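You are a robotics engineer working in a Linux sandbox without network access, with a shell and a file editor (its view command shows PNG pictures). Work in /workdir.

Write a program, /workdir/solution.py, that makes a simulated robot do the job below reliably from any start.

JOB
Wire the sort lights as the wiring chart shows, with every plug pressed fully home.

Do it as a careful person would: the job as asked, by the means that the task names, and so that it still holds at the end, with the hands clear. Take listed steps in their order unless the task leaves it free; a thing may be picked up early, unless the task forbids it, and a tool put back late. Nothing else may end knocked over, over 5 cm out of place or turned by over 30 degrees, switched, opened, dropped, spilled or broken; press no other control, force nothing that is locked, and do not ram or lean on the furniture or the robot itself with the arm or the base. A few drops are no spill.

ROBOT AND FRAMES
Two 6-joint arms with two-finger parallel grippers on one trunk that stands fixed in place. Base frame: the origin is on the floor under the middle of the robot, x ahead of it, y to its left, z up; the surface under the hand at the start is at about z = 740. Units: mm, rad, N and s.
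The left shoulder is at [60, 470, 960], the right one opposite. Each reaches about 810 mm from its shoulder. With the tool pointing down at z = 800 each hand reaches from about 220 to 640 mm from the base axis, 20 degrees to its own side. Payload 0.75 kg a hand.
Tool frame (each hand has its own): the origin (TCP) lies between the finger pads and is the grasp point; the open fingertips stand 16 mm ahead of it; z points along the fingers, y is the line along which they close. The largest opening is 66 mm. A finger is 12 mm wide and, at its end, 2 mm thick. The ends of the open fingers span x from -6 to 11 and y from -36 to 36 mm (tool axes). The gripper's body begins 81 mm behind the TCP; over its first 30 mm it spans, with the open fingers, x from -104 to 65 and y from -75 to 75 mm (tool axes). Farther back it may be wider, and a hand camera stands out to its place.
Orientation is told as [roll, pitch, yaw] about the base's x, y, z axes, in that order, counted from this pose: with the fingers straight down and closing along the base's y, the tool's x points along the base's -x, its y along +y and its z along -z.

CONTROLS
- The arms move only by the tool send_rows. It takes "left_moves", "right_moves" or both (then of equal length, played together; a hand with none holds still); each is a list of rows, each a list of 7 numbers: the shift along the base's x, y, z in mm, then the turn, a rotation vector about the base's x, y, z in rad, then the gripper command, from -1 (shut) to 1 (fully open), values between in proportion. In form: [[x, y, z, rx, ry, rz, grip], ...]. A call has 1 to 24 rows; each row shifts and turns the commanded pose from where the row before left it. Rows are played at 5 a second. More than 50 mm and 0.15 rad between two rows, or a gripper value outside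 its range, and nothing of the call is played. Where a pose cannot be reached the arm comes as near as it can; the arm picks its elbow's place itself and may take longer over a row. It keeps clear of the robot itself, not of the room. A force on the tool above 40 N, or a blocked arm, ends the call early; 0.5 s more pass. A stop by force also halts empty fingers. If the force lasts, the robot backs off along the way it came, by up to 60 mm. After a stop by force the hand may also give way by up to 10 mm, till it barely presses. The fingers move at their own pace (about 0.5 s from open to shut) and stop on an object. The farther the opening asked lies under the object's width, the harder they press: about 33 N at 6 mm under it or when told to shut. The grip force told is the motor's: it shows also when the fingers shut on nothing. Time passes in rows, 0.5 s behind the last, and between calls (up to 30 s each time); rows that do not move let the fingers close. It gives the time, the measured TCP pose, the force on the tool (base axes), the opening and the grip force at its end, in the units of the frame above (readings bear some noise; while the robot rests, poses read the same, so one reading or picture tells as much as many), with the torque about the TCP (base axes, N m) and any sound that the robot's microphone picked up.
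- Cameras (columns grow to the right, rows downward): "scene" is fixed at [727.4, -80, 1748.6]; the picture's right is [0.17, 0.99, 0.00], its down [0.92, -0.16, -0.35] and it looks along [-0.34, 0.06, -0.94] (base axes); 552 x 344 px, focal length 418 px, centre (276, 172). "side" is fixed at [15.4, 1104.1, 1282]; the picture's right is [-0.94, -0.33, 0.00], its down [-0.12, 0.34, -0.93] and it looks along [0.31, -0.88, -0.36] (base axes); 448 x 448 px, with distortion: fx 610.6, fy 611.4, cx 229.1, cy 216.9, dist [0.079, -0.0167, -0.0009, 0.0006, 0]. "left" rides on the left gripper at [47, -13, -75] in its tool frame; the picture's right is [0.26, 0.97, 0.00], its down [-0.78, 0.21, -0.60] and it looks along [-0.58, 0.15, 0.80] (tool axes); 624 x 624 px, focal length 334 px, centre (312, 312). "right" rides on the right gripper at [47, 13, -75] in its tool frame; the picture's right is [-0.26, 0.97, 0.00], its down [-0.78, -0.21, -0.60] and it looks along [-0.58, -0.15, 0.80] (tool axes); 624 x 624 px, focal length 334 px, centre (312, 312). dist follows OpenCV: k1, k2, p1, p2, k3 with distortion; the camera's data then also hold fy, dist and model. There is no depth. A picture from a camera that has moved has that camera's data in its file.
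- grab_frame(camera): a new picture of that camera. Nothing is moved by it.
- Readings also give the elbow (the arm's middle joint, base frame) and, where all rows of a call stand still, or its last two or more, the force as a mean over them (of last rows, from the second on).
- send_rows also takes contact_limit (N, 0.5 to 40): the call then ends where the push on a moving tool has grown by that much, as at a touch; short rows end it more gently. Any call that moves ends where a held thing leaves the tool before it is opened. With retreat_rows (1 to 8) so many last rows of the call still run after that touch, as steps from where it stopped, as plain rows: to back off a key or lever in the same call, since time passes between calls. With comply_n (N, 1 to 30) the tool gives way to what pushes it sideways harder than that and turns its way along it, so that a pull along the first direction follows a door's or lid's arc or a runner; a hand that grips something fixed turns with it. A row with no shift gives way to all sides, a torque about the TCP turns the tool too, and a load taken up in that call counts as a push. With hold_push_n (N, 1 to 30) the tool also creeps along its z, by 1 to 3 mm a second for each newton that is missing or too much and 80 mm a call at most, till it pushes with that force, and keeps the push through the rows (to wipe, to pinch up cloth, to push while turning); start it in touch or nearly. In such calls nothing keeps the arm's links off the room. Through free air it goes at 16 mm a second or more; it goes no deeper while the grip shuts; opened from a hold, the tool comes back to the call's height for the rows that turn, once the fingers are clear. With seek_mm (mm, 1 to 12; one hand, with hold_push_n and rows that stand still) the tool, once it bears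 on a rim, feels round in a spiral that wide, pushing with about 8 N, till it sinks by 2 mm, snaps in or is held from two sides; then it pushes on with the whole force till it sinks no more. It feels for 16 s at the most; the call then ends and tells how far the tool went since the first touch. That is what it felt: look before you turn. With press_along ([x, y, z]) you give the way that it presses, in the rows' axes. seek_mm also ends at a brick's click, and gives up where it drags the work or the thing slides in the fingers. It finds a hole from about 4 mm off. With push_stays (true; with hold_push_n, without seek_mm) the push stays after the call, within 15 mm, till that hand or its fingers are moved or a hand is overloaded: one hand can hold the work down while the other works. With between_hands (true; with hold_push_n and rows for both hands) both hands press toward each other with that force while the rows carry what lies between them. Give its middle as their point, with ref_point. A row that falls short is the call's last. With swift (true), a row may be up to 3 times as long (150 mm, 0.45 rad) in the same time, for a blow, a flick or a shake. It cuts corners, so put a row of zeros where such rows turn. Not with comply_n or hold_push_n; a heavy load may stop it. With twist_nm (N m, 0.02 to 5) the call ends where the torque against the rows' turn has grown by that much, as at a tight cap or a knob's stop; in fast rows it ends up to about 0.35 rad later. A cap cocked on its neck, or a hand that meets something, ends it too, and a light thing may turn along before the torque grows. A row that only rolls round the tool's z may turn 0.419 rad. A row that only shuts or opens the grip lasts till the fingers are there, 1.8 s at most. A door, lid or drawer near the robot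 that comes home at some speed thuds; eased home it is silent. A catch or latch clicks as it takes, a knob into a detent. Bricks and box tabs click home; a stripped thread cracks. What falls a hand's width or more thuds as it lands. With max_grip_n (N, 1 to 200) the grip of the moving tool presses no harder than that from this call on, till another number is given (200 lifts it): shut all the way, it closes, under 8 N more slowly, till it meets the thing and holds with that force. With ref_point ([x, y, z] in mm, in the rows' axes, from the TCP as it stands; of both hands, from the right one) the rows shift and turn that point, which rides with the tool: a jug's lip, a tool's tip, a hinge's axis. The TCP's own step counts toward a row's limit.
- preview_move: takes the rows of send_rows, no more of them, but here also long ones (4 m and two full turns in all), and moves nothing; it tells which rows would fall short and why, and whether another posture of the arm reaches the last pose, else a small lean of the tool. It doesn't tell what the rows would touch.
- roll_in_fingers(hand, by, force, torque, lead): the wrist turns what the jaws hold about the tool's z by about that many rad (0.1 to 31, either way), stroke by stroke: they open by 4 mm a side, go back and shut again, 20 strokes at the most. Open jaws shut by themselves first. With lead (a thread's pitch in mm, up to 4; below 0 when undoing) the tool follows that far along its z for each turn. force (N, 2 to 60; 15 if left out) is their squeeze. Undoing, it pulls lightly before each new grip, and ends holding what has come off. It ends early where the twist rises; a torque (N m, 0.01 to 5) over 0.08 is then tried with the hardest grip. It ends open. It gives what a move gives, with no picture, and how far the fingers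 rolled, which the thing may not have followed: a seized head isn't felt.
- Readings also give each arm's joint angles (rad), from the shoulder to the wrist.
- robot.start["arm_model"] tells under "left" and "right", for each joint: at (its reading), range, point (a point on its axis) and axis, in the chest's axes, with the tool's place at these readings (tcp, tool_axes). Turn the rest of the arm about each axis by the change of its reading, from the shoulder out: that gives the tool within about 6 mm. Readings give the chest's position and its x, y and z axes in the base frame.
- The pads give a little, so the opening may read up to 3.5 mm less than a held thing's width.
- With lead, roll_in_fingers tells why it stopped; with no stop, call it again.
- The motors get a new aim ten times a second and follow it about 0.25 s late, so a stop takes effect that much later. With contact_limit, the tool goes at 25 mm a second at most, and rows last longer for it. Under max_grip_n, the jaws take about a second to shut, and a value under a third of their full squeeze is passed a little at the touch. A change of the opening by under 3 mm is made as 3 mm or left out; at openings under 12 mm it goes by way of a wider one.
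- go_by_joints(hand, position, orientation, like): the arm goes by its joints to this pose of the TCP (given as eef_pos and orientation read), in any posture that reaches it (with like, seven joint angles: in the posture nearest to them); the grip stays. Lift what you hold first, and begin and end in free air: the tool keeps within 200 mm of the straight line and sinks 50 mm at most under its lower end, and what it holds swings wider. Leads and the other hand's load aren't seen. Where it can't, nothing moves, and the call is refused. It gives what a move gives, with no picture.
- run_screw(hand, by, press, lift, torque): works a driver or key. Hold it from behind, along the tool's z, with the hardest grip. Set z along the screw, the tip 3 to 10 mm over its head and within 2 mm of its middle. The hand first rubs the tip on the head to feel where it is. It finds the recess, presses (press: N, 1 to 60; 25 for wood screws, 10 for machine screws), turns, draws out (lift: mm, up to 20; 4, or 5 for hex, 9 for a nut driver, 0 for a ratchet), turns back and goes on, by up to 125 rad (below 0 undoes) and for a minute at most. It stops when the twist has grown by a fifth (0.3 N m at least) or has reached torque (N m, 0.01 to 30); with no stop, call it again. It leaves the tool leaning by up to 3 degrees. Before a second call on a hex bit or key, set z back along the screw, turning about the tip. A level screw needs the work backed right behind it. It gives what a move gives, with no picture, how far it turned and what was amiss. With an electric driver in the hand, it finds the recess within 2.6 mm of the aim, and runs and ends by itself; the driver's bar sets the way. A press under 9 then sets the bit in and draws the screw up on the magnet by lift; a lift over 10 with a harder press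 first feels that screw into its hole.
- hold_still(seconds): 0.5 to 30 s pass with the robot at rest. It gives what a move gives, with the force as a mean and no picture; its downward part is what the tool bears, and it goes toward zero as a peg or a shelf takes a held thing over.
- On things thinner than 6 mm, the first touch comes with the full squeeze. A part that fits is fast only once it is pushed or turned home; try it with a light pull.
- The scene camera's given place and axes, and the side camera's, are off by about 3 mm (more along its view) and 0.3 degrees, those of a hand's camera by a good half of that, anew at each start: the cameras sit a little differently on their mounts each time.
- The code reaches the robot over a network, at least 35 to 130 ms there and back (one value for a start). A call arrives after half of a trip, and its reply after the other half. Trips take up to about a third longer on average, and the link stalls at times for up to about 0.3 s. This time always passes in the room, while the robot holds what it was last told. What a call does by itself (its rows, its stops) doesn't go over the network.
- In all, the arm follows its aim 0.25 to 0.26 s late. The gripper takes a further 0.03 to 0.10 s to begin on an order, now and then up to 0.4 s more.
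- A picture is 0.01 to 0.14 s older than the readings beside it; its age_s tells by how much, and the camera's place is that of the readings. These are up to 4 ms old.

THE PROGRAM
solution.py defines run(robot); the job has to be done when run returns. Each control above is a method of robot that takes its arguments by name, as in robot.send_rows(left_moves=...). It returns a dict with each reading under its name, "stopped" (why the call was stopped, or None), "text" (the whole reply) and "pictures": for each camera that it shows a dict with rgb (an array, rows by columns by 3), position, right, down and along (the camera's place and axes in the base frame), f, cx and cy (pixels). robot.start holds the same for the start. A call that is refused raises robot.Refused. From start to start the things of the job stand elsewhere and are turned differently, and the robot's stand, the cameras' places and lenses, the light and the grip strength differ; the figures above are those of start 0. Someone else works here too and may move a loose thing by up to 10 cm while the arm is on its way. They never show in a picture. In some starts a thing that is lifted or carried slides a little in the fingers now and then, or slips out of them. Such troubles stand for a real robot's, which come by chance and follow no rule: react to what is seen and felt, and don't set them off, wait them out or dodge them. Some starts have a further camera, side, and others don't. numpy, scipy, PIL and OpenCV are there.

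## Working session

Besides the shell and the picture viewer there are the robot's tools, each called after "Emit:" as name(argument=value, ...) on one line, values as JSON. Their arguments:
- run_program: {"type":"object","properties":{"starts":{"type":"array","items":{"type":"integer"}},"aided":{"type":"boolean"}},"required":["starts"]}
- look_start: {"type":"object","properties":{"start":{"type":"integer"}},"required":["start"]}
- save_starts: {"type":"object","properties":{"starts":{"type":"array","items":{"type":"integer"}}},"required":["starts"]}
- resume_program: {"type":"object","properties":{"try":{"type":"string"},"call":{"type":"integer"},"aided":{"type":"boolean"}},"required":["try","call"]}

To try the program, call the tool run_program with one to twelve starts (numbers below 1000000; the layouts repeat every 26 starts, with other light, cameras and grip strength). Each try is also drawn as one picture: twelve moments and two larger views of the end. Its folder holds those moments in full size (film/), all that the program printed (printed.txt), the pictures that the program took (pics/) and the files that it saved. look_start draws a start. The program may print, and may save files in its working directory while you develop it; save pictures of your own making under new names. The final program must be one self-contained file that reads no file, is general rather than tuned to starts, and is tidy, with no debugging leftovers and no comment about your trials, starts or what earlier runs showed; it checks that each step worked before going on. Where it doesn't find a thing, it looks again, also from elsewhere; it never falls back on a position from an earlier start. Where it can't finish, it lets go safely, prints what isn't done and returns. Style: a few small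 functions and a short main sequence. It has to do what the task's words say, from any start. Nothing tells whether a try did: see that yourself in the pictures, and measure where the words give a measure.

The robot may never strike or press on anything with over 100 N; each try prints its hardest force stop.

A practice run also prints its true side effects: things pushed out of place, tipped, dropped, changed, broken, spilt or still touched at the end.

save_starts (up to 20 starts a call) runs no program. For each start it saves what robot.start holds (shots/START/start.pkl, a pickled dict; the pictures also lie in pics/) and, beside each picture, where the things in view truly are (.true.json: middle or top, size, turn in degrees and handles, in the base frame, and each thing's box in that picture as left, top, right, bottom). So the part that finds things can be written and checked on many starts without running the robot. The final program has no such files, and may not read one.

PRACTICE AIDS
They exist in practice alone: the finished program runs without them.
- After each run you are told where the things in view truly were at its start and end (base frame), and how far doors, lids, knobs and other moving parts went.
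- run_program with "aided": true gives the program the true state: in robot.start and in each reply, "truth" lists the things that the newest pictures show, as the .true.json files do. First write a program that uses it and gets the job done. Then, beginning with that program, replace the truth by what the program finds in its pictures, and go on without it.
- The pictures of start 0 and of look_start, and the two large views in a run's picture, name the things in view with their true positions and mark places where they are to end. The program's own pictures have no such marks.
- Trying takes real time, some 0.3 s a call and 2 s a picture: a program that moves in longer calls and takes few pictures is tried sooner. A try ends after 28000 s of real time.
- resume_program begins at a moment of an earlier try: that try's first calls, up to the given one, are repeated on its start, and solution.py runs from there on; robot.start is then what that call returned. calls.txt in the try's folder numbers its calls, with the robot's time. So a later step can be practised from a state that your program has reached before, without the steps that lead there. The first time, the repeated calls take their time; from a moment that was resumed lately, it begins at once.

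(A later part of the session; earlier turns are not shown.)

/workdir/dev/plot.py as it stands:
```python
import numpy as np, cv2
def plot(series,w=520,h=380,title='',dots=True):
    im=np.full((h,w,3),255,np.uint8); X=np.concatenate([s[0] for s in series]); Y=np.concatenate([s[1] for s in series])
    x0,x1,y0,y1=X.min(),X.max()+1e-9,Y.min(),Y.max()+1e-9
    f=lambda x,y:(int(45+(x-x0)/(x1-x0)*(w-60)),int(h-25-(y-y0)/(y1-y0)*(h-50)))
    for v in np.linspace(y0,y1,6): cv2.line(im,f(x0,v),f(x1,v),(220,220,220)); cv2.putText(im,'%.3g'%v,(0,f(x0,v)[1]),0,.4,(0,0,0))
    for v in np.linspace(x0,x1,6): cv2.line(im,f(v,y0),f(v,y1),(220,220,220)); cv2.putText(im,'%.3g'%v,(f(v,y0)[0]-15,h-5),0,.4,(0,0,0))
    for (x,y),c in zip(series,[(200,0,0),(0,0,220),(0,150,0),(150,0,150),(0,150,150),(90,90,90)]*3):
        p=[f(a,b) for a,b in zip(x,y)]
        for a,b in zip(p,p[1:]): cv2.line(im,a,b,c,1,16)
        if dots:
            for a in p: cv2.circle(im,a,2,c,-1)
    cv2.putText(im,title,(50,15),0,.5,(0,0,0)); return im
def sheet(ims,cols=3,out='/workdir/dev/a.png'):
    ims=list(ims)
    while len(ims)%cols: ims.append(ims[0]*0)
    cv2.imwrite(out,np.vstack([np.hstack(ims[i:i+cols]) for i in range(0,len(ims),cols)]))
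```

```bash
cd /workdir && cat dev/w_job.py && cat dev/devlog.py dev/k.py
```

```text
from w_plug import *
import itertools

CHART = [('link', 'D OUT', 'BUZZER IN'), ('link', 'C OUT', 'D IN'), ('link', 'B OUT', 'C IN'), ('link', 'A OUT', 'B IN'),
         ('scanner', 'SCANNER DATA', 'CONTROLLER DATA'), ('link', 'CONTROLLER OUT', 'A IN'), ('power', 'POWER DC', 'CONTROLLER DC')]
GRIP_BACK, GRIP_AHEAD = 20.0, 8.5
HOVER = 24.0
UPRIGHT = np.c_[-Z, -Y, -X]
HAND_POINTS = np.array([(x, y, z) for z, xs, ys in ((-10, (-10, 10), (-22, 22)), (-35, (-16, 16), (-32, 32)), (-60, (-22, 22), (-42, 0, 42)),
                                                    (-81, (-32, 32), (-75, -38, 0, 38, 75)), (-111, (-32, 32), (-75, 0, 75)),
                                                    (-72, (65,), (-25, 25)), (-100, (65,), (-25, 25)),
                                                    (-81, (-104, -80, -55), (-22, 0, 22)), (-120, (-104, -70), (-22, 22)),
                                                    (-170, (-40, 40), (-40, 40))) for x in xs for y in ys], float)


def held_pose(kind, lean):
    """Where a plug sits in the fingers: leaning from their line toward the hand's camera."""
    along = rot(np.radians(lean) * Y) @ Z
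    return Plug(kind, GRIP_AHEAD * Z + GRIP_BACK * along, np.c_[along, -Y, np.cross(along, -Y)])


def tool_for(held, place, axes):
    """The tool pose that puts a held plug at this place, with these axes."""
    R = axes @ held.axes.T
    return place - R @ held.place, R


def grasp_axes(plug):
    """The plug's axes with its top up, rolled back to where the fingers can close on it near the bench."""
    along = plug.axes[:, 0]
    level = unit(np.cross(Z, along))
    roll = np.arctan(plug.axes[:, 1] @ np.cross(along, level) / (plug.axes[:, 1] @ level + 1e-9))
    if plug.kind == 'power':
        roll = 0.0
    wide = rot(along * np.clip(0.6 * roll, -0.4, 0.4)) @ level
    return np.c_[along, wide, np.cross(along, wide)]


def strain(q):
    """How poor a posture is: nearly stretched, nearly folded, or with the wrist nearly straight."""
    return 3 * ramp(q[2], 0.9, 0.5) + 3 * ramp(q[2], 2.55, 2.85) + 2 * ramp(abs(q[4]), 0.45, 0.15)


def route(arm, poses):
    """The cheapest postures for a list of poses, each with its choices of (place, axes, cost); and that cost."""
    best = [(0.0, [])]
    for choices in poses:
        options = [(q, cost + 0.5 * strain(q)) for p, R, cost in choices for q in arm.postures(p, R) if q[2] < 2.85]
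        if not options:
            return np.inf, []
        best = [min(((total + cost + (detour(arm, path[-1], q) if path else 0), path + [q]) for total, path in best), key=lambda way: way[0]) for q, cost in options]
    return min(best, key=lambda way: way[0])


def detour(arm, a, b):
    """The cost of going between two postures, with the turning that the tool does beyond need."""
    turns = [arm.forward(a + t * (b - a))[1] for t in (0, 0.25, 0.5, 0.75, 1)]
    angle = lambda A, B: np.arccos(np.clip((np.sum(A * B) - 1) / 2, -1, 1))
    return 0.2 * np.abs(b - a)[3:].sum() + 1.5 * (sum(map(angle, turns, turns[1:])) - angle(turns[0], turns[-1]))


class Cell:
    """The two arms, and what is known of the bench."""

    def __init__(self, robot):
        self.robot = robot
        self.arms = [Arm(robot, 'left'), Arm(robot, 'right')]
        self.survey = Survey(*locate_row(robot.start['pictures']))
        self.bench = {arm.side: bench_colour(View(robot.start['pictures'][arm.side], arm.side)) for arm in self.arms}
        self.busy, self.seated, self.loose = list(self.arms), [], []

    def socket(self, name):
        return self.survey.point(SOCKETS[name] * Y)

    def picture(self, arm):
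        view = View(self.robot.grab_frame(camera=arm.side)['pictures'][arm.side], arm.side, arm.opening)
        view.bench, view.change = self.bench[arm.side], self.survey.update(view, arm.sign, arm.q)
        for each in self.arms:
            each.offsets, each.shift = np.split(self.survey.errors(each.sign)[:9], [6])
        return view

    def clearance(self, p, R, arches=False):
        """How far the hand, its fingertips aside, stays from bench, units, seated plugs and chart."""
        boxes = [((-900, -900, -200), (900, 900, BENCH - TOP)), ((FRONT, -560, -50), (BACK, 266, 0)),
                 ((BAND, -560, -50), (BACK, 266, 26)), ((115, -600, -50), (400, 400, 300))]
        reach = np.array([45, 20, 130]) if arches else np.array([7, 9, 45])
        boxes += [(SOCKETS[name] * Y - reach, SOCKETS[name] * Y + reach) for name in self.seated]
        low, high = np.transpose(boxes, (1, 0, 2))
        points = (p + HAND_POINTS @ R.T - self.survey.state[:3])[:, None]
        outside = np.maximum(low - points, points - high)
        return (np.linalg.norm(np.maximum(outside, 0), axis=2) + np.minimum(outside.max(2), 0)).min()

    def way(self, arm, q, margin, hump=0, arches=False):
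        """A path to a posture, with as small a hump as keeps the hand clear."""
        room = lambda path: min(self.clearance(*arm.forward(each)[:2], arches) for each in path)
        margin = min(margin, room([arm.q, q]) - 3)
        paths = [arm.swing(arm.q, q, hump + more) for more in (0, 40, 90, 160)]
        return next((path for path in paths if room(path) > margin), max(paths, key=room))

    def go(self, arm, q):
        """Bring an empty hand to a posture, once the other arm is out of the way."""
        for other in [each for each in self.busy if each is not arm]:
            self.park(other)
        self.busy = [arm]
        self.move(arm, q)

    def move(self, arm, q):
        room = [self.clearance(*arm.forward(arm.q + t * (q - arm.q))[:2], True) for t in np.linspace(0, 1, 16)]
        if min(room) > min(30, room[0] - 3, room[-1] - 3):
            arm.jump(q)
        else:
            arm.travel(self.way(arm, q, 30, arches=True))

    def park(self, arm):
        place = np.array([360.0, -440.0 * arm.sign, 1010.0])
        options = [q for roll in (0, 180) for q in arm.postures(place, tool_axes(25 * arm.sign, 10, roll))]
        self.move(arm, min(options, key=lambda q: np.abs(q - arm.q).sum()))
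        self.busy = [each for each in self.busy if each is not arm]

    def look(self, arm, target, distance, wish, rolls=(0, 180)):
        """A picture of the target, taken about along the wished direction with the fingers open."""
        options = []
        for yaw, tilt, roll in itertools.product(range(-90, 91, 30), (-10, 10, 25, 40, 55), rolls):
            R = tool_axes(yaw, tilt, roll)
            sight = R @ unit(np.array([-0.22, -0.06 * arm.sign, 0.97]))
            p = target - distance * sight - R @ [48.0, 13.0 * arm.sign, -76.0]
            cost = np.linalg.norm(sight - unit(wish)) / 0.15 + 5 * ramp(self.clearance(p, R, True), 40, 0) + 50 * (self.clearance(p, R) < 25)
            options += [(cost + strain(q) + np.abs(q - arm.q).sum() / 3, q) for q in arm.postures(p, R) if q[2] < 2.85]
        if not options:
            raise Trouble('no place to look from')
        self.go(arm, min(options, key=lambda option: option[0])[1])
        if arm.opening < 60:
            arm.set_opening(66)
        view = self.picture(arm)
        self.note_plugs(view, target)
        return view

    def note_plugs(self, view, target):
        """Replace what is remembered of loose plugs by what this view shows."""
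        x = self.survey.state[0]
        xs, ys = np.arange(x - 320, x - 24, 1.5), target[1] + np.arange(-210, 210, 1.5)
        found = [plug for kind in BODY for plug in spot_plugs(view, kind, xs, ys)]
        clutter = np.maximum.reduce([lead_mask(view, kind) for kind in BODY])
        for plug in found:
            beside = [(-GRIP_BACK + a, k * (BODY[plug.kind][1] / 2 + b), -4) for a in range(-9, 10, 3) for b in (6, 8, 10, 12) for k in (1, -1)]
            plug.crowding, plug.view = float(view.sample(clutter, view.project(plug.at(np.array(beside)))).mean()), view

        def in_sight(plug):
            around = view.project(plug.middle() + CORNERS * [18, 18, 0])
            return abs(plug.middle()[1] - target[1]) < 190 and view.sample(view.free, around).min() > 0

        self.loose = [old for old in self.loose if not in_sight(old) and all(np.linalg.norm(old.middle() - new.middle()) > 15 for new in found)] + found
        KEEP('look', view, plugs=found)  # DEV

    def sweep(self):
        """Look over the whole bench with both hands."""
        for arm, end in zip(self.arms, (225, -480)):
            for k, y in enumerate(np.linspace(self.survey.state[1] + end, -40 * arm.sign, 3)):
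                wish = np.array([0.35, (0, 0.15, 0.3)[k] * arm.sign, -1])
                self.look(arm, np.array([self.survey.state[0] - 95, y, BENCH]), 300, wish, [(180,), (0,), (180,)][k])
        LOG('loose', *[(p.kind[0], *p.middle()[:2].round().astype(int).tolist(), round(describe(p)[0]), round(p.score, 2), round(p.crowding, 2)) for p in self.loose])  # DEV

    def inspect(self, place):
        """Look closely at a place on the bench, from the side."""
        arm = self.arms[int(place[1] < 0)]
        return self.look(arm, np.r_[place[:2], BENCH + 8], 215, np.array([0.1, 0.45 * arm.sign, -1]))


def upright_at(cell, kind, name, height):
    """Place and axes of a plug whose tip is this high over a socket."""
    return cell.socket(name) + (height + SHELL[kind][0]) * Z, rot(cell.survey.state[3] * Z) @ UPRIGHT


def landing_place(cell, plug, first, second):
    """A free place before the row, where the lead's other plug is to come down."""
    others = [other for other in cell.loose if np.linalg.norm(other.middle() - plug.middle()) > 15]
    partners = [other for other in others if other.kind == plug.kind and other.axes[:, 0] @ plug.axes[:, 0] > 0.9
                and np.linalg.norm(np.abs((other.middle() - plug.middle()) @ plug.axes) - 52 * Y) < 15]
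    clutter = np.array([other.at(-back * X) for other in others if other not in partners[:1] for back in range(0, 181, 30)] + [9999 * X])
    a, b = cell.socket(first), cell.socket(second)
    wanted = a[1] + np.clip(b[1] - a[1], -100, 100) / 2

    def merit(y):
        room = min(np.linalg.norm((clutter - [x, y, 0])[:, :2], axis=1).min() for x in a[0] - np.array([220, 180, 140]))
        return min(room, 75) - 0.25 * abs(y - wanted) - 0.6 * max(0, 40 - y * np.sign(b[1]))

    return np.array([a[0] - 215, max(a[1] + np.arange(-110, 111, 10), key=merit), BENCH])


def carry_poses(cell, arm, held, grasp, name, landing):
    """The poses from the grasp to above the socket. With a landing place, the whole lead is lifted and its free end trailed down there."""
    hover = tool_for(held, *upright_at(cell, held.kind, name, HOVER))
    poses = [[(*grasp, 0)], [(grasp[0] + 60 * Z - 10 * grasp[1][:, 2] * (X + Y), grasp[1], 0)]]
    if landing is not None:
        along = grasp[1] @ held.axes[:, 0]
        raised = lambda angle: rot(angle * unit(np.cross(along, Z))) @ grasp[1]
        poses.append([(np.r_[(grasp[0] - back * along)[:2], 1000], raised(angle), abs(back - 40) / 40 + abs(angle - 0.25))
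                      for back in (0, 40, 90) for angle in (-0.3, 0.25, 0.6)])
        for place, share in ((landing + 290 * Z - 20 * X, 1), (landing + 240 * Z - 20 * X, 1), ((landing + hover[0]) / 2 * (X + Y) + 940 * Z, 0.5)):
            poses.append([(place - 50 * pitch * X, rot(yaw * Z) @ rot(pitch * Y) @ hover[1], (pitch + abs(yaw)) / share)
                          for pitch in (0, 0.35, 0.7) for yaw in (0, 0.5 * arm.sign)])
    return poses + [[(*hover, 0)]]


def grasps(cell, plug):
    """Every arm, lean and tool pose with which the plug can be taken, and its cost."""
    for arm, lean in itertools.product(cell.arms, range(44, 73, 4)):
        held = held_pose(plug.kind, lean)
        p, R = tool_for(held, plug.place, grasp_axes(plug))
        room = cell.clearance(p, R)
        if room > 3 and arm.postures(p, R):
            yield arm, held, (p, R), ((lean - 56) / 10) ** 2 + 3 * ramp(room, 15, 3)


def plan_plugging(cell, plug, names, both_loose):
    """The best way to take this plug to one of the named sockets, or None."""
    plans = []
    for (arm, held, grasp, cost), name in itertools.product(grasps(cell, plug), names):
        home = tool_for(held, *upright_at(cell, plug.kind, name, -SHELL[plug.kind][0]))
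        if arm.postures(*home) and cell.clearance(*home) > 2:
            other = next((each for each in names if each != name), name)
            landing = landing_place(cell, plug, name, other) if both_loose else None
            rough, keys = route(arm, [[(*grasp, 0)], [(*home, 0)]])
            if keys:
                plans.append((cost + rough + strain(keys[0]) + strain(keys[1]), arm, held, grasp, name, landing))
    for cost, arm, held, grasp, name, landing in sorted(plans, key=lambda plan: plan[0]):
        keys = route(arm, carry_poses(cell, arm, held, grasp, name, landing))[1]
        if keys:
            return cost, arm, held, keys, name, landing


def pick(cell, arm, plug, held, q):
    """Look at the plug from just above it, take it, and tell how it sits in the fingers."""
    width = BODY[plug.kind][1]
    p, R, _ = arm.forward(q)
    near = arm.solve(p - 32 * R[:, 2] + 6 * Z, R, q)
    high = arm.solve(p - 50 * R[:, 2] + 45 * Z, R, q)
    if near is None:
        raise Trouble('no room to approach')
    cell.go(arm, near if high is None or np.abs(high - near).max() > 1 else high)
    arm.grip = (width + 18) / 33 - 1
    arm.travel(arm.swing(arm.q, near))
    if abs(arm.opening - width - 18) > 4:
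        arm.set_opening(width + 18)
    view = cell.picture(arm)
    found = fit_lying([plug.view, view], plug)
    KEEP('near', view, plug=found, before=plug)  # DEV
    LOG('near', found.score, found.middle(), describe(found), 'was', plug.middle(), describe(plug))  # DEV
    if found.score < 0.35 or np.linalg.norm(found.middle() - plug.middle()) > 18 or found.axes[:, 0] @ plug.axes[:, 0] < 0.9:
        raise Trouble('the plug is not where it was seen')
    p, R = tool_for(held, found.place, grasp_axes(found))
    floor = BENCH + 16 * -R[2, 2] + 6 * abs(R[2, 0]) + (width / 2 + 9) * abs(R[2, 1])
    p = p + R[:, 2] * min(floor - p[2], 0.0) * 0 + max(floor - p[2], 0.0) * Z
    arm.line(p - 12 * R[:, 2], R, 8)
    arm.settle(0 * Z, p - 9 * R[:, 2], R, 1.3, 3)
    arm.line(p - (1.5 if p[2] < floor + 1.5 else 0) * Z, R, 4)
    p, R = arm.pose()
    arm.set_opening(0)
    taken = found.carried(-R.T @ p, R.T)
    along = unit(taken.axes[:, 0] * [1, 0, 1])
    LOG('picked', arm.opening, arm.reply[arm.side + '_grip_force'], taken.place, 'planned', held.place, np.degrees(np.arctan2(along[0], along[2])))  # DEV
    return Plug(plug.kind, taken.place * [1, 0, 1], np.c_[along, -Y, np.cross(along, -Y)])


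def held_in_view(arm, view, held):
    """Measure the plug in the fingers, where it may have slid or turned."""
    p, R = arm.pose()
    expected = held.carried(p, R)
    found = fit_near(view, expected, np.array([3, 1.5, 1.2, 0.02, 0.05, 0.02]), [np.zeros(6)])
    if found.score < 0.5:
        starts = [(ahead, 0, 0, 0, pitch, 0) for ahead in (-7, 0, 7) for pitch in (-0.35, 0, 0.35)]
        found = max(found, fit_near(view, expected, np.array([8, 1.5, 5, 0.03, 0.4, 0.03]), starts), key=lambda plug: plug.score)
    KEEP('held', view, plug=found, before=expected)  # DEV
    LOG('held', found.score, (found.place - expected.place) @ expected.axes, np.degrees(turn_of(expected.axes.T @ found.axes)))  # DEV
    return found.carried(-R.T @ p, R.T)


def socket_in_view(cell, view, kind, name):
    """Place of the socket and axes for its plug, as this picture shows them."""
    place, axes = upright_at(cell, kind, name, -SHELL[kind][0])
    if view.change is None:
        return place, axes
    seen_from, turn = view.place + view.change[:3], rot(-view.change[3:])
    LOG('socket', name, view.place + turn @ (place - seen_from) - place, np.degrees(view.change[3:]))  # DEV
    return view.place + turn @ (place - seen_from), turn @ axes


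def snapped(arm):
    return any(line.startswith('heard') and ('snap' in line or 'click' in line) for line in arm.reply['text'].split('\n'))


def seat(cell, arm, held, name):
    """From above the socket: line the plug up, feel it into the hole and press it home."""
    view = cell.picture(arm)
    held = held_in_view(arm, view, held)
    socket, axes = socket_in_view(cell, view, held.kind, name)
    up, length, tip = -axes[:, 0], SHELL[held.kind][0], held.tip()
    R = tool_for(held, socket, axes)[1]

    def depth():
        p, A = arm.pose()
        return (socket - p - A @ tip) @ up

    for dx, dy in ((0, 0), (2.2, 0), (-2.2, 0), (1, 1.8), (-1, -1.8), (4.4, 0), (-4.4, 0), (-1.5, 1.8), (1.5, -1.8)):
        goal = socket + dx * X + dy * Y
        arm.line(goal + 10 * up - R @ tip, R, 6)
        arm.line(goal + 4 * up - R @ tip, R, 3)
        arm.settle(tip, goal + 2 * up, R, 0.7)
        arm.nudge(tip, goal - 2 * up, R)
        for force in (6, 11):
            arm.push(tip, force)
            LOG('  probe', dx, dy, force, depth(), arm.pose()[0] + arm.pose()[1] @ tip - socket, arm.reply[arm.side + '_force'], snapped(arm))  # DEV
            if snapped(arm):
                return
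        if depth() > 3:
            break
        KEEP('miss', cell.picture(arm))  # DEV
        arm.push(tip, 0)
    else:
        raise Trouble('the plug does not find the socket')
    for force in (14, 17, 20, 23, 26, 28, 30):
        arm.push(tip, force)
        LOG('  press', force, depth(), arm.pose()[0] + arm.pose()[1] @ tip - socket, arm.reply[arm.side + '_force'], snapped(arm))  # DEV
        if snapped(arm):
            return
    LOG('NO SNAP')  # DEV


def let_go(arm, kind):
    """Ease off, open the fingers a little and draw them back."""
    if arm.aim is not None:
        arm.push(0 * Z, 0)
    arm.set_opening(BODY[kind][1] + 13)
    p, R = arm.pose()
    if arm.aim is None:
        arm.jump(arm.solve(p - 20 * R[:, 2] + 8 * Z, R, arm.q))
    arm.line(p - 55 * R[:, 2] + 12 * Z, R, 14)


def plug_in(cell, plug, plan):
    _, arm, held, keys, name, landing = plan
    LOG('PLAN', name, arm.side, np.degrees(np.arctan2(held.axes[0, 0], held.axes[2, 0])), plug.middle(), describe(plug), 'landing', landing)  # DEV
    held = pick(cell, arm, plug, held, keys[0])
    if not -3.5 < arm.opening - BODY[plug.kind][1] < 1.5:
        raise Trouble('the fingers do not hold the plug by its sides')
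    for q in keys[1:-1]:
        arm.travel(cell.way(arm, q, 15))
    arm.travel(cell.way(arm, keys[-1], 15, 0 if landing is not None else 30))
    seat(cell, arm, held, name)
    cell.seated.append(name)
    let_go(arm, plug.kind)
    KEEP('done', cell.picture(arm))  # DEV
    cell.robot.grab_frame(camera='scene')  # DEV


def wire(cell, kind, names):
    """Take a lead of this kind and put its plugs into the two sockets."""
    middle = np.mean([cell.socket(name) for name in names], 0)
    nearest = min((plug for plug in cell.loose if plug.kind == kind), key=lambda plug: plug.middle()[1])
    view = cell.inspect(nearest.middle() + 20 * Y)
    plugs = sorted((plug for plug in cell.loose if plug.kind == kind and plug.view is view), key=lambda plug: plug.middle()[1])[:2]
    options = []
    for seen in plugs:
        plug = fit_lying([view], seen)
        plug.view = view
        plan = plan_plugging(cell, plug, names, True)
        if plan:
            side = np.sign(plug.middle()[1] - np.mean([each.middle()[1] for each in plugs])) * np.sign(middle[1] - cell.socket(plan[4])[1])
            options.append((plan[0] + 10 * seen.crowding - 0.5 * side, plug, plan))
    _, plug, plan = min(options, key=lambda option: option[0])
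    plug_in(cell, plug, plan)
    known = list(cell.loose)
    view = cell.inspect(plan[5] + 35 * X)
    seen = min((plug for plug in cell.loose if plug.kind == kind and plug.view is view), key=lambda plug: np.linalg.norm(plug.middle() - plan[5]) + 40 * plug.axes[0, 0])
    plug = fit_lying([view], seen)
    plug.view = view
    LOG('SECOND', plug.middle() - plan[5], describe(plug), plug.score)  # DEV
    plug_in(cell, plug, plan_plugging(cell, plug, [name for name in names if name not in cell.seated], False))
    cell.loose = [each for each in cell.loose if each is not seen]


def run(robot):
    cell = Cell(robot)
    cell.sweep()
    for kind, *names in CHART:
        wire(cell, kind, names)
    for arm in cell.arms:
        cell.park(arm)
import numpy as np, pickle, copy, os
_f=[None]; _n=[0]
def fmt(a):
    if isinstance(a,np.ndarray): return '['+' '.join(('%.3f' if np.abs(a).max()<.3 else '%.2f' if np.abs(a).max()<5 else '%.1f')%v for v in a.ravel())+']'
    if isinstance(a,(float,np.floating)): return '%.2f'%a
    return str(a)
def LOG(*a):
    if os.environ.get('OFFLINE'):
        if os.environ['OFFLINE']=='v': print(*map(fmt,a))
        return
    if _f[0] is None: _f[0]=open('log.txt','w')
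    print(*map(fmt,a),file=_f[0],flush=True)
def KEEP(tag,view,**kw):
    if os.environ.get('OFFLINE'): return
    import cv2
    _n[0]+=1; os.makedirs('keep',exist_ok=True); d={k:v for k,v in view.__dict__.items() if k not in('rgb','free','masks','log')}
    d['png']=cv2.imencode('.png',view.rgb.astype(np.uint8))[1]; d['freepng']=cv2.imencode('.png',view.free)[1]
    kw={k:(dict(v.__dict__) if hasattr(v,'kind') else [dict(u.__dict__) for u in v] if isinstance(v,list) else v) for k,v in kw.items()}
    pickle.dump((tag,d,kw),open('keep/%03d_%s.pkl'%(_n[0],tag),'wb')); LOG('KEEP',_n[0],tag)
import os; os.environ.setdefault('OFFLINE','1')
from w_job import *; import glob,sys,pickle
from plot import sheet
def mk(d): p=Plug(d['kind'],d['place'],d['axes'],d['score']); return p
def ld(f):
    tag,d,kw=pickle.load(open(f,'rb')); v=View.__new__(View); v.__dict__.update(d); v.rgb=cv2.imdecode(d['png'],1).astype(np.float32); v.free=cv2.imdecode(d['freepng'],0)
    return tag,v,{k:(mk(x) if isinstance(x,dict) else [mk(y) for y in x] if isinstance(x,list) else x) for k,x in kw.items()}
def draw(v,kw,size=450,crop=None,label=''):
    im=(255*(v.rgb[:,:,::-1]/255)**.7).astype(np.uint8); x0,y0,w=crop or (0,0,624); k=size/w
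    im=cv2.warpAffine(im,np.array([[k,0,-x0*k],[0,k,-y0*k]]),(size,size),flags=cv2.INTER_CUBIC) if k>1 else cv2.resize(im[y0:y0+w,x0:x0+w],(size,size),interpolation=cv2.INTER_AREA)
    T=lambda u:tuple(int(round(a)) for a in (u-[x0,y0])*k)
    for p in kw.get('plugs',[]):
        a,b=v.project(np.array([p.middle(),p.tip()])); cv2.arrowedLine(im,T(a),T(b),(255,255,0),1,tipLength=.3); cv2.putText(im,'%s%.0f'%(p.kind[0],p.score*100),T(b+[3,12]),0,.45,(0,255,255),1)
    for key,c in (('before',(255,0,255)),('plug',(0,255,0))):
        if key in kw:
            p=kw[key]; P,n,r,m=outline(v,p); P=p.at(P)
            for u in v.project(P)+n*(r*v.f/np.linalg.norm(P-v.place,axis=1))[:,None]: cv2.circle(im,T(u),1,c,-1)
    cv2.putText(im,label,(3,15),0,.5,(0,255,255),1); return im
def files(run,sel):
    fs=sorted(glob.glob(f'/workdir/runs/{run}*/keep/*.pkl')); out=[]
    for a in sel:
        num=lambda f:int(os.path.basename(f)[:3])
        if a[0].isalpha(): out+=[f for f in fs if a in os.path.basename(f)]
        else: lo,hi=map(int,(a.split('-')*2)[:2]); out+=[f for f in fs if lo<=num(f)<=hi]
    return out
if __name__=='__main__':
    a=sys.argv[1:]; cols,size,crop=4,450,None
    while a[0].startswith('-'):
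        k=a.pop(0); v=a.pop(0)
        if k=='-c': cols=int(v)
        if k=='-s': size=int(v)
        if k=='-r': crop=list(map(int,v.split(',')))
    ims=[]
    for f in files(a[0],a[1:]):
        tag,v,kw=ld(f); ims.append(draw(v,kw,size,crop,f.split('/')[-3][:3]+'/'+os.path.basename(f)[:-4]))
    sheet(ims,cols)
```

Emit:
run_program(starts=[0])

```text
start 0: the program crashed; ended at 5 s after 3 calls; force stops 0; side effects: none; picture: runs/018_start0/film.png
truly, at the start (base frame, mm): power lead middle [345.0, 251.0, 743.0]; power plug middle [450.0, 263.0, 746.0], turned -98.0 degrees; power plug middle [443.0, 211.0, 746.0], turned -98.0 degrees; scanner lead middle [327.0, -27.0, 743.0]; scanner plug middle [425.0, 13.0, 746.0], turned -82.0 degrees; scanner plug middle [432.0, -39.0, 746.0], turned -82.0 degrees; link lead middle [302.0, 339.0, 743.0]; link plug middle [408.0, 353.0, 747.0], turned -96.0 degrees; link plug middle [403.0, 302.0, 747.0], turned -96.0 degrees; link lead middle [323.0, 94.0, 743.0]; link plug middle [420.0, 139.0, 747.0], turned -79.0 degrees; link plug middle [430.0, 88.0, 747.0], turned -79.0 degrees; link lead middle [288.0, -156.0, 745.0]; link plug middle [379.0, -95.0, 747.0], turned -70.0 degrees; link plug middle [395.0, -153.0, 750.0], turned -72.0 degrees; link lead middle [366.0, -184.0, 743.0]
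truly, at the end (base frame, mm): power lead middle [345.0, 251.0, 743.0]; power plug middle [450.0, 263.0, 746.0], turned -98.0 degrees; power plug middle [443.0, 211.0, 746.0], turned -98.0 degrees; scanner lead middle [327.0, -27.0, 743.0]; scanner plug middle [425.0, 13.0, 746.0], turned -82.0 degrees; scanner plug middle [432.0, -39.0, 746.0], turned -82.0 degrees; link lead middle [302.0, 339.0, 743.0]; link plug middle [408.0, 353.0, 747.0], turned -96.0 degrees; link plug middle [403.0, 302.0, 747.0], turned -96.0 degrees; link lead middle [323.0, 94.0, 743.0]; link plug middle [420.0, 139.0, 747.0], turned -79.0 degrees; link plug middle [430.0, 88.0, 747.0], turned -79.0 degrees; link lead middle [288.0, -156.0, 745.0]; link plug middle [379.0, -95.0, 747.0], turned -70.0 degrees; link plug middle [395.0, -153.0, 750.0], turned -72.0 degrees; link lead middle [366.0, -184.0, 743.0]
Traceback (most recent call last):
  File "solution.py", line 970, in run
    cell.sweep()
    ~~~~~~~~~~^^
  File "solution.py", line 746, in sweep
    self.look(arm, np.array([self.survey.state[0] - 95, y, BENCH]), 300, wish, [(180,), (0,), (180,)][k])
    ~~~~~~~~~^^^^^^^^^^^^^^^^^^^^^^^^^^^^^^^^^^^^^^^^^^^^^^^^^^^^^^^^^^^^^^^^^^^^^^^^^^^^^^^^^^^^^^^^^^^^
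  File "solution.py", line 721, in look
    self.note_plugs(view, target)
    ~~~~~~~~~~~~~~~^^^^^^^^^^^^^^
  File "solution.py", line 739, in note_plugs
    KEEP('look', view, plugs=found)  # DEV
    ~~~~^^^^^^^^^^^^^^^^^^^^^^^^^^^
  File "/workdir/dev/devlog.py", line 19, in KEEP
    pickle.dump((tag,d,kw),open('keep/%03d_%s.pkl'%(_n[0],tag),'wb')); LOG('KEEP',_n[0],tag)
    ~~~~~~~~~~~^^^^^^^^^^^^^^^^^^^^^^^^^^^^^^^^^^^^^^^^^^^^^^^^^^^^^^
_pickle.PicklingError: Can't pickle <class '<run_path>.View'>: import of module '<run_path>' failed
```

```bash
cd /workdir && python3 - <<'E'
s=open('dev/devlog.py').read()
s=s.replace("kw={k:(dict(v.__dict__) if hasattr(v,'kind') else [dict(u.__dict__) for u in v] if isinstance(v,list) else v) for k,v in kw.items()}",
"D=lambda u:{a:b for a,b in u.__dict__.items() if a in('kind','place','axes','score','crowding')}\n    kw={k:(D(v) if hasattr(v,'kind') else [D(u) for u in v] if isinstance(v,list) else v) for k,v in kw.items()}")
open('dev/devlog.py','w').write(s)
E
cat runs/018_start0/log.txt
```

```text
jump right [360.0 -440.0 1010.0] [0.06 -0.28 2.04 0.07 1.21 -0.40] [0.001 -0.016 -0.003 0.001 0.008 -0.005] 1.80
jump left [397.7 330.0 943.5] [0.60 -0.02 2.06 -0.48 0.96 -1.76] [0.001 -0.012 -0.002 0.002 0.006 -0.004] 4.50
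  row 126 141 4.44 [4.3 5.6 -2.3] [-1.51 1.99 3.20]
```

Emit:
run_program(starts=[0])

```text
start 0: the program crashed; ended at 161 s after 138 calls; force stops 0; side effects: none; picture: runs/019_start0/film.png
truly, at the start (base frame, mm): power lead middle [345.0, 251.0, 743.0]; power plug middle [450.0, 263.0, 746.0], turned -98.0 degrees; power plug middle [443.0, 211.0, 746.0], turned -98.0 degrees; scanner lead middle [327.0, -27.0, 743.0]; scanner plug middle [425.0, 13.0, 746.0], turned -82.0 degrees; scanner plug middle [432.0, -39.0, 746.0], turned -82.0 degrees; link lead middle [302.0, 339.0, 743.0]; link plug middle [408.0, 353.0, 747.0], turned -96.0 degrees; link plug middle [403.0, 302.0, 747.0], turned -96.0 degrees; link lead middle [323.0, 94.0, 743.0]; link plug middle [420.0, 139.0, 747.0], turned -79.0 degrees; link plug middle [430.0, 88.0, 747.0], turned -79.0 degrees; link lead middle [288.0, -156.0, 745.0]; link plug middle [379.0, -95.0, 747.0], turned -70.0 degrees; link plug middle [395.0, -153.0, 750.0], turned -72.0 degrees; link lead middle [366.0, -184.0, 743.0]
truly, at the end (base frame, mm): power lead middle [345.0, 251.0, 743.0]; power plug middle [450.0, 263.0, 746.0], turned -98.0 degrees; power plug middle [443.0, 211.0, 746.0], turned -98.0 degrees; scanner lead middle [327.0, -27.0, 743.0]; scanner plug middle [425.0, 13.0, 746.0], turned -82.0 degrees; scanner plug middle [432.0, -39.0, 746.0], turned -82.0 degrees; link lead middle [302.0, 339.0, 743.0]; link plug middle [408.0, 353.0, 747.0], turned -96.0 degrees; link plug middle [403.0, 302.0, 747.0], turned -96.0 degrees; link lead middle [323.0, 94.0, 743.0]; link plug middle [420.0, 139.0, 747.0], turned -79.0 degrees; link plug middle [430.0,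 88.0, 747.0], turned -79.0 degrees; link lead middle [288.0, -156.0, 743.0]; link plug middle [379.0, -95.0, 747.0], turned -70.0 degrees; link plug middle [395.0, -153.0, 747.0], turned -72.0 degrees; link lead middle [560.0, -212.0, 799.0]
Traceback (most recent call last):
  File "solution.py", line 972, in run
    wire(cell, kind, names)
    ~~~~^^^^^^^^^^^^^^^^^^^
  File "solution.py", line 964, in wire
    plug_in(cell, plug, plan_plugging(cell, plug, [name for name in names if name not in cell.seated], False))
    ~~~~~~~^^^^^^^^^^^^^^^^^^^^^^^^^^^^^^^^^^^^^^^^^^^^^^^^^^^^^^^^^^^^^^^^^^^^^^^^^^^^^^^^^^^^^^^^^^^^^^^^^^^
  File "solution.py", line 927, in plug_in
    _, arm, held, keys, name, landing = plan
    ^^^^^^^^^^^^^^^^^^^^^^^^^^^^^^^^^
TypeError: cannot unpack non-iterable NoneType object
```

```bash
cd /workdir && cut -c1-220 runs/019_start0/log.txt | grep -v "^follow\|^jump"
```

```text
  row 125 142 4.48 [4.7 5.5 -2.5] [-1.51 2.00 3.18]
KEEP 1 look
  row 152 172 3.20 [4.09 -0.44 3.74] [-0.04 0.31 0.05]
KEEP 2 look
  row 46 69 3.37 [-3.36 -1.31 -0.58] [-0.47 0.09 -0.23]
KEEP 3 look
  row 145 158 2.81 [-2.4 -10.2 -1.2] [0.21 1.24 -2.35]
KEEP 4 look
  row 197 217 1.45 [0.16 -1.89 0.34] [-0.26 0.31 -0.13]
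KEEP 5 look
  row 83 127 2.22 [-2.33 -0.93 -1.03] [0.25 0.36 0.13]
KEEP 6 look
loose ('l', 403, 348, -10, 1.3, 0.0) ('s', 233, 279, 100, 1.08, 0.39) ('l', 395, 300, 0, 1.07, 0.0) ('p', 442, 260, -10, 1.31, 0.0) ('p', 436, 208, -10, 1.3, 0.0) ('s', 230, 136, 80, 1.05, 0.44) ('s', 230, 43, -100, 1.04
  row 359 411 0.99 [1.41 0.13 0.30] [-0.053 0.239 0.109]
KEEP 7 look
  lying 0 0 0.75 [457.3 -373.2 748.9] [-6.1 1.9 -6.2]
  lying 20 0 0.76 [457.4 -373.2 748.7] [-6.4 0.9 -6.4]
  lying 10 35 0.75 [457.3 -373.4 750.2] [-6.6 0.0 39.8]
  lying 10 -35 0.77 [457.4 -373.0 748.3] [-6.6 0.2 -6.7]
  lying 5 90 0.71 [457.4 -373.2 749.0] [-6.6 -0.0 69.0]
  lying 0 0 0.78 [463.2 -321.3 747.8] [-6.5 1.2 -5.5]
PLAN D OUT right 52.00 [457.4 -373.0 748.3] [-6.6 0.2 -6.7] landing [334.9 -347.9 740.0]
  row 0 5 0.00 [0.000 0.000 0.000] [0.000 0.000 0.000]
  lying 0 0 0.73 [457.7 -371.0 747.4] [-6.4 0.3 -2.8]
KEEP 8 near
near 0.73 [457.7 -371.0 747.4] [-6.4 0.3 -2.8] was [457.4 -373.0 748.3] [-6.6 0.2 -6.7]
  settle [-0.74 2.64 4.03]
  settle [1.42 0.42 1.74]
  settle [1.19 -0.35 -0.98]
picked 15.80 33.30 [14.0 2.0 22.3] planned [15.8 0.0 20.8] 51.80
  row 78 101 2.49 [-0.39 -1.55 0.45] [-0.04 -0.35 -0.12]
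KEEP 9 held
held 0.46 [0.94 0.81 -2.63] [0.26 -0.87 -0.42]
socket D OUT [-0.09 0.33 -0.49] [0.059 -0.214 -0.042]
  settle [-1.23 1.39 2.46]
  settle [0.90 -0.07 0.82]
  settle [0.56 0.37 -0.62]
  probe 0 0 6 2.47 [-0.57 0.54 -2.46] [3.3, -0.8, 4.9] False
  probe 0 0 11 3.69 [-0.94 0.02 -3.69] [5.1, -0.3, 11.0] False
  press 14 7.66 [-2.3 0.0 -7.6] [4.6, 1.4, 12.3] False
  press 17 7.96 [-2.0 -0.0 -8.0] [2.9, 0.5, 21.0] False
  press 20 8.57 [-1.9 0.0 -8.6] [1.5, -1.2, 22.7] False
  press 23 9.12 [-1.8 0.0 -9.1] [-2.5, -1.1, 30.5] False
  press 26 9.74 [-1.5 0.3 -9.7] [-1.9, -0.6, 31.5] False
  press 28 9.95 [-1.6 0.4 -9.9] [0.7, -1.1, 34.6] False
  press 30 10.28 [-1.8 0.5 -10.3] [2.4, -0.9, 36.1] False
NO SNAP
  row 96 138 0.62 [0.01 -0.32 0.17] [-0.036 -0.102 -0.164]
KEEP 10 done
  row 276 312 1.37 [1.15 0.16 0.48] [0.002 0.141 0.128]
KEEP 11 look
  lying 0 0 0.70 [416.8 -372.6 749.7] [175.2 9.7 -3.6]
  lying 20 0 0.74 [416.6 -373.6 752.9] [172.4 18.7 -5.7]
  lying 10 35 0.74 [416.1 -373.2 753.0] [174.5 9.9 47.6]
  lying 10 -35 0.72 [416.5 -373.4 753.2] [172.6 17.2 -28.5]
  lying 5 90 0.70 [416.3 -373.2 751.8] [174.8 9.9 99.7]
SECOND [81.7 -25.6 12.9] [172.4 18.7 -5.7] 0.74
PLAN BUZZER IN right 56.00 [416.6 -373.6 752.9] [172.4 18.7 -5.7] landing None
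  row 33 42 0.94 [-1.11 0.26 -0.11] [-0.014 0.062 0.031]
  lying 0 0 0.71 [415.8 -373.7 754.0] [172.9 17.0 -10.0]
  lying 20 0 0.71 [415.8 -373.7 754.0] [172.9 17.0 -10.0]
  lying 10 35 0.53 [416.1 -373.9 750.3] [172.6 15.9 47.4]
  lying 10 -35 0.53 [415.9 -374.0 749.6] [172.7 15.8 -26.7]
  lying 5 90 0.52 [415.5 -374.2 753.0] [173.7 15.9 120.5]
KEEP 12 near
near 0.71 [415.8 -373.7 754.0] [172.9 17.0 -10.0] was [416.6 -373.6 752.9] [172.4 18.7 -5.7]
  settle [-0.73 0.24 3.16]
  settle [-2.32 -0.84 -0.81]
  settle [0.67 -0.08 -1.35]
picked 16.10 32.70 [16.2 1.2 20.4] planned [16.6 0.0 19.7] 55.97
  row 42 64 2.11 [-0.49 0.05 1.15] [0.098 -0.108 -0.017]
KEEP 13 held
held 0.46 [0.58 1.13 -2.59] [1.01 2.74 0.47]
socket BUZZER IN [0.28 -0.03 -0.97] [0.074 -0.086 -0.031]
  settle [-1.20 1.56 0.91]
  settle [-0.17 -1.67 -0.27]
  settle [0.40 -2.63 -0.06]
  settle [0.90 0.06 0.55]
  settle [0.57 0.30 0.35]
  probe 0 0 6 2.67 [-0.56 -0.21 -2.67] [-2.4, -2.0, 8.4] False
  probe 0 0 11 2.98 [-0.33 -0.34 -2.98] [-4.1, -1.0, 15.9] False
  row 31 75 0.94 [0.03 0.26 0.86] [0.032 0.026 0.023]
KEEP 14 miss
  settle [-0.15 0.27 3.61]
  settle [-0.49 0.24 -0.69]
  probe 2.20 0 6 0.38 [2.63 -0.76 -0.38] [-7.9, -1.6, 12.7] False
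  probe 2.20 0 11 1.22 [1.55 -0.29 -1.22] [-5.8, -1.5, 16.4] False
  row 31 75 1.21 [-0.61 0.04 0.79] [0.022 0.019 -0.020]
KEEP 15 miss
  settle [-0.89 0.10 1.50]
  settle [-0.59 -0.31 0.09]
  probe -2.20 0 6 2.10 [-1.28 -0.44 -2.09] [0.1, -0.3, 5.3] False
  probe -2.20 0 11 5.54 [-2.5 -0.1 -5.5] [5.4, 1.4, 8.4] False
  press 14 6.96 [-2.4 -0.4 -7.0] [1.1, 0.2, 13.9] False
  press 17 7.60 [-2.6 -0.2 -7.6] [4.4, -1.0, 16.5] False
  press 20 8.53 [-3.0 -0.1 -8.5] [3.7, -0.4, 19.3] False
  press 23 9.47 [-3.1 -0.2 -9.5] [3.8, -1.2, 21.9] False
  press 26 10.99 [-3.4 -0.2 -11.0] [6.0, -0.5, 25.4] False
  press 28 11.72 [-3.7 -0.2 -11.7] [5.5, -0.7, 28.6] False
  press 30 12.96 [-4.0 0.0 -13.0] [7.2, -1.1, 27.0] True
  row 53 98 1.17 [0.71 -0.32 0.11] [-0.098 -0.066 -0.095]
KEEP 16 done
  row 24 46 0.11 [0.20 -0.36 -0.13] [-0.048 -0.004 -0.034]
KEEP 17 look
  lying 0 0 0.85 [447.2 -245.2 747.5] [-18.3 0.9 -3.9]
  lying 0 0 0.79 [463.7 -197.1 749.3] [-19.1 1.6 -4.8]
PLAN D IN right 56.00 [447.2 -245.2 747.5] [-18.3 0.9 -3.9] landing [334.9 -254.3 740.0]
  row 0 3 0.00 [0.000 0.000 0.000] [0.000 0.000 0.000]
  lying 0 0 0.82 [448.8 -244.8 747.5] [-18.4 0.6 -1.8]
KEEP 18 near
near 0.82 [448.8 -244.8 747.5] [-18.4 0.6 -1.8] was [447.2 -245.2 747.5] [-18.3 0.9 -3.9]
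  settle [-1.46 0.47 3.71]
  settle [0.22 -0.12 0.41]
picked 15.80 32.80 [15.2 1.9 21.7] planned [16.6 0.0 19.7] 55.87
  row 71 107 0.87 [-0.45 -0.09 0.59] [0.038 -0.083 -0.035]
KEEP 19 held
held 0.49 [0.52 1.39 -0.46] [1.44 1.17 1.39]
socket D IN [0.38 0.04 -0.56] [0.034 -0.054 -0.027]
  settle [0.36 1.09 2.49]
  settle [0.73 0.17 1.35]
  settle [0.64 0.00 -0.04]
  probe 0 0 6 3.58 [0.40 -0.20 -3.58] [1.6, -0.9, 4.6] False
  probe 0 0 11 7.94 [0.2 -0.4 -7.9] [-1.4, -1.6, 11.7] False
  press 14 9.22 [0.3 -0.0 -9.2] [-1.8, -2.7, 18.9] False
  press 17 13.66 [-0.6 0.1 -13.7] [-0.2, -1.0, 17.2] True
  row 89 157 0.26 [0.079 -0.270 0.035] [-0.046 0.074 -0.053]
KEEP 20 done
  row 220 264 0.78 [0.62 0.11 0.19] [0.021 0.131 0.111]
KEEP 21 look
  lying 0 0 0.26 [451.2 -200.1 752.2] [-154.1 -13.6 22.8]
  lying 20 0 0.25 [451.6 -200.1 749.8] [-149.7 -6.0 17.2]
  lying 10 35 0.31 [450.7 -201.1 753.2] [-143.1 -14.2 36.0]
  lying 10 -35 0.32 [445.7 -201.3 751.0] [-148.8 -4.8 -39.5]
  lying 5 90 0.40 [450.8 -200.4 753.4] [-164.7 -10.1 125.1]
SECOND [115.8 53.8 13.4] [-164.7 -10.1 125.1] 0.40
```

View /workdir/runs/019_start0/film.png

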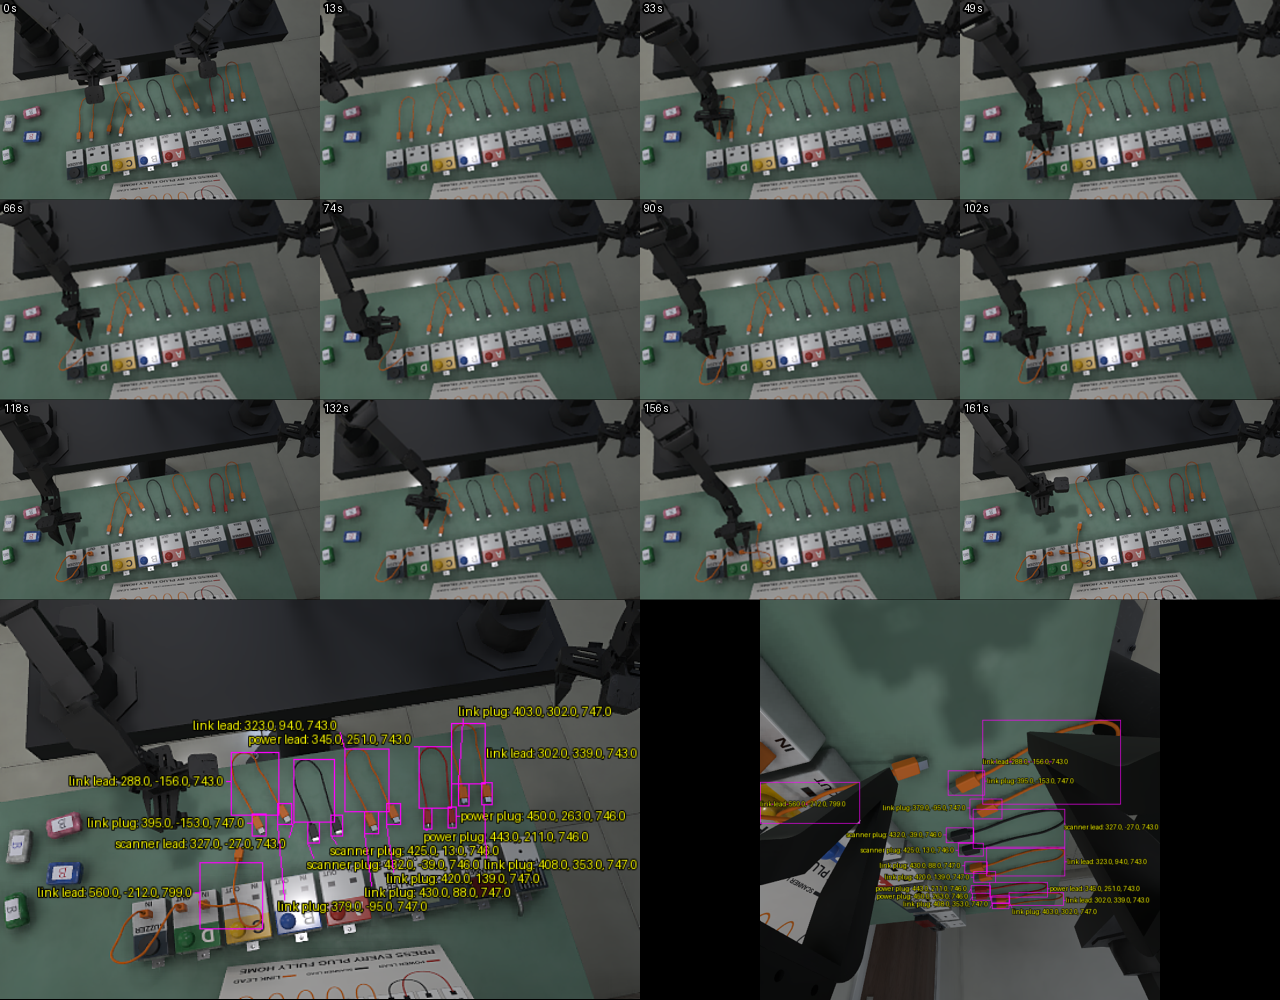

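```bash
cd /workdir && python3 dev/k.py -c 4 -s 450 019 7-21 && grep loose runs/019_start0/log.txt
```

```text
loose ('l', 403, 348, -10, 1.3, 0.0) ('s', 233, 279, 100, 1.08, 0.39) ('l', 395, 300, 0, 1.07, 0.0) ('p', 442, 260, -10, 1.31, 0.0) ('p', 436, 208, -10, 1.3, 0.0) ('s', 230, 136, 80, 1.05, 0.44) ('s', 230, 43, -100, 1.04, 0.32) ('l', 448, -247, -20, 1.34, 0.0) ('l', 466, -197, -20, 1.34, 0.0) ('l', 465, -323, -10, 1.32, 0.0) ('l', 459, -374, -10, 1.3, 0.0) ('l', 390, -154, 20, 1.24, 0.15) ('s', 526, -323, -100, 1.02, 0.14) ('s', 526, -271, 90, 1.0, 0.12) ('s', 526, -368, 80, 0.97, 0.2) ('l', 372, -98, 20, 1.33, 0.0) ('l', 426, 84, 10, 1.2, 0.18) ('l', 415, 136, 10, 1.07, 0.27) ('l', 373, -157, -170, 0.95, 0.0) ('s', 427, 12, 10, 1.18, 0.0) ('s', 433, -40, 10, 1.17, 0.0) ('s', 526, -172, 80, 1.08, 0.3) ('s', 526, 77, -90, 1.05, 0.39) ('s', 526, -226, -100, 1.03, 0.2) ('s', 526, -127, -90, 0.98, 0.32) ('s', 231, -30, 70, 0.98, 0.54) ('s', 526, -76, 90, 0.94, 0.33)
```

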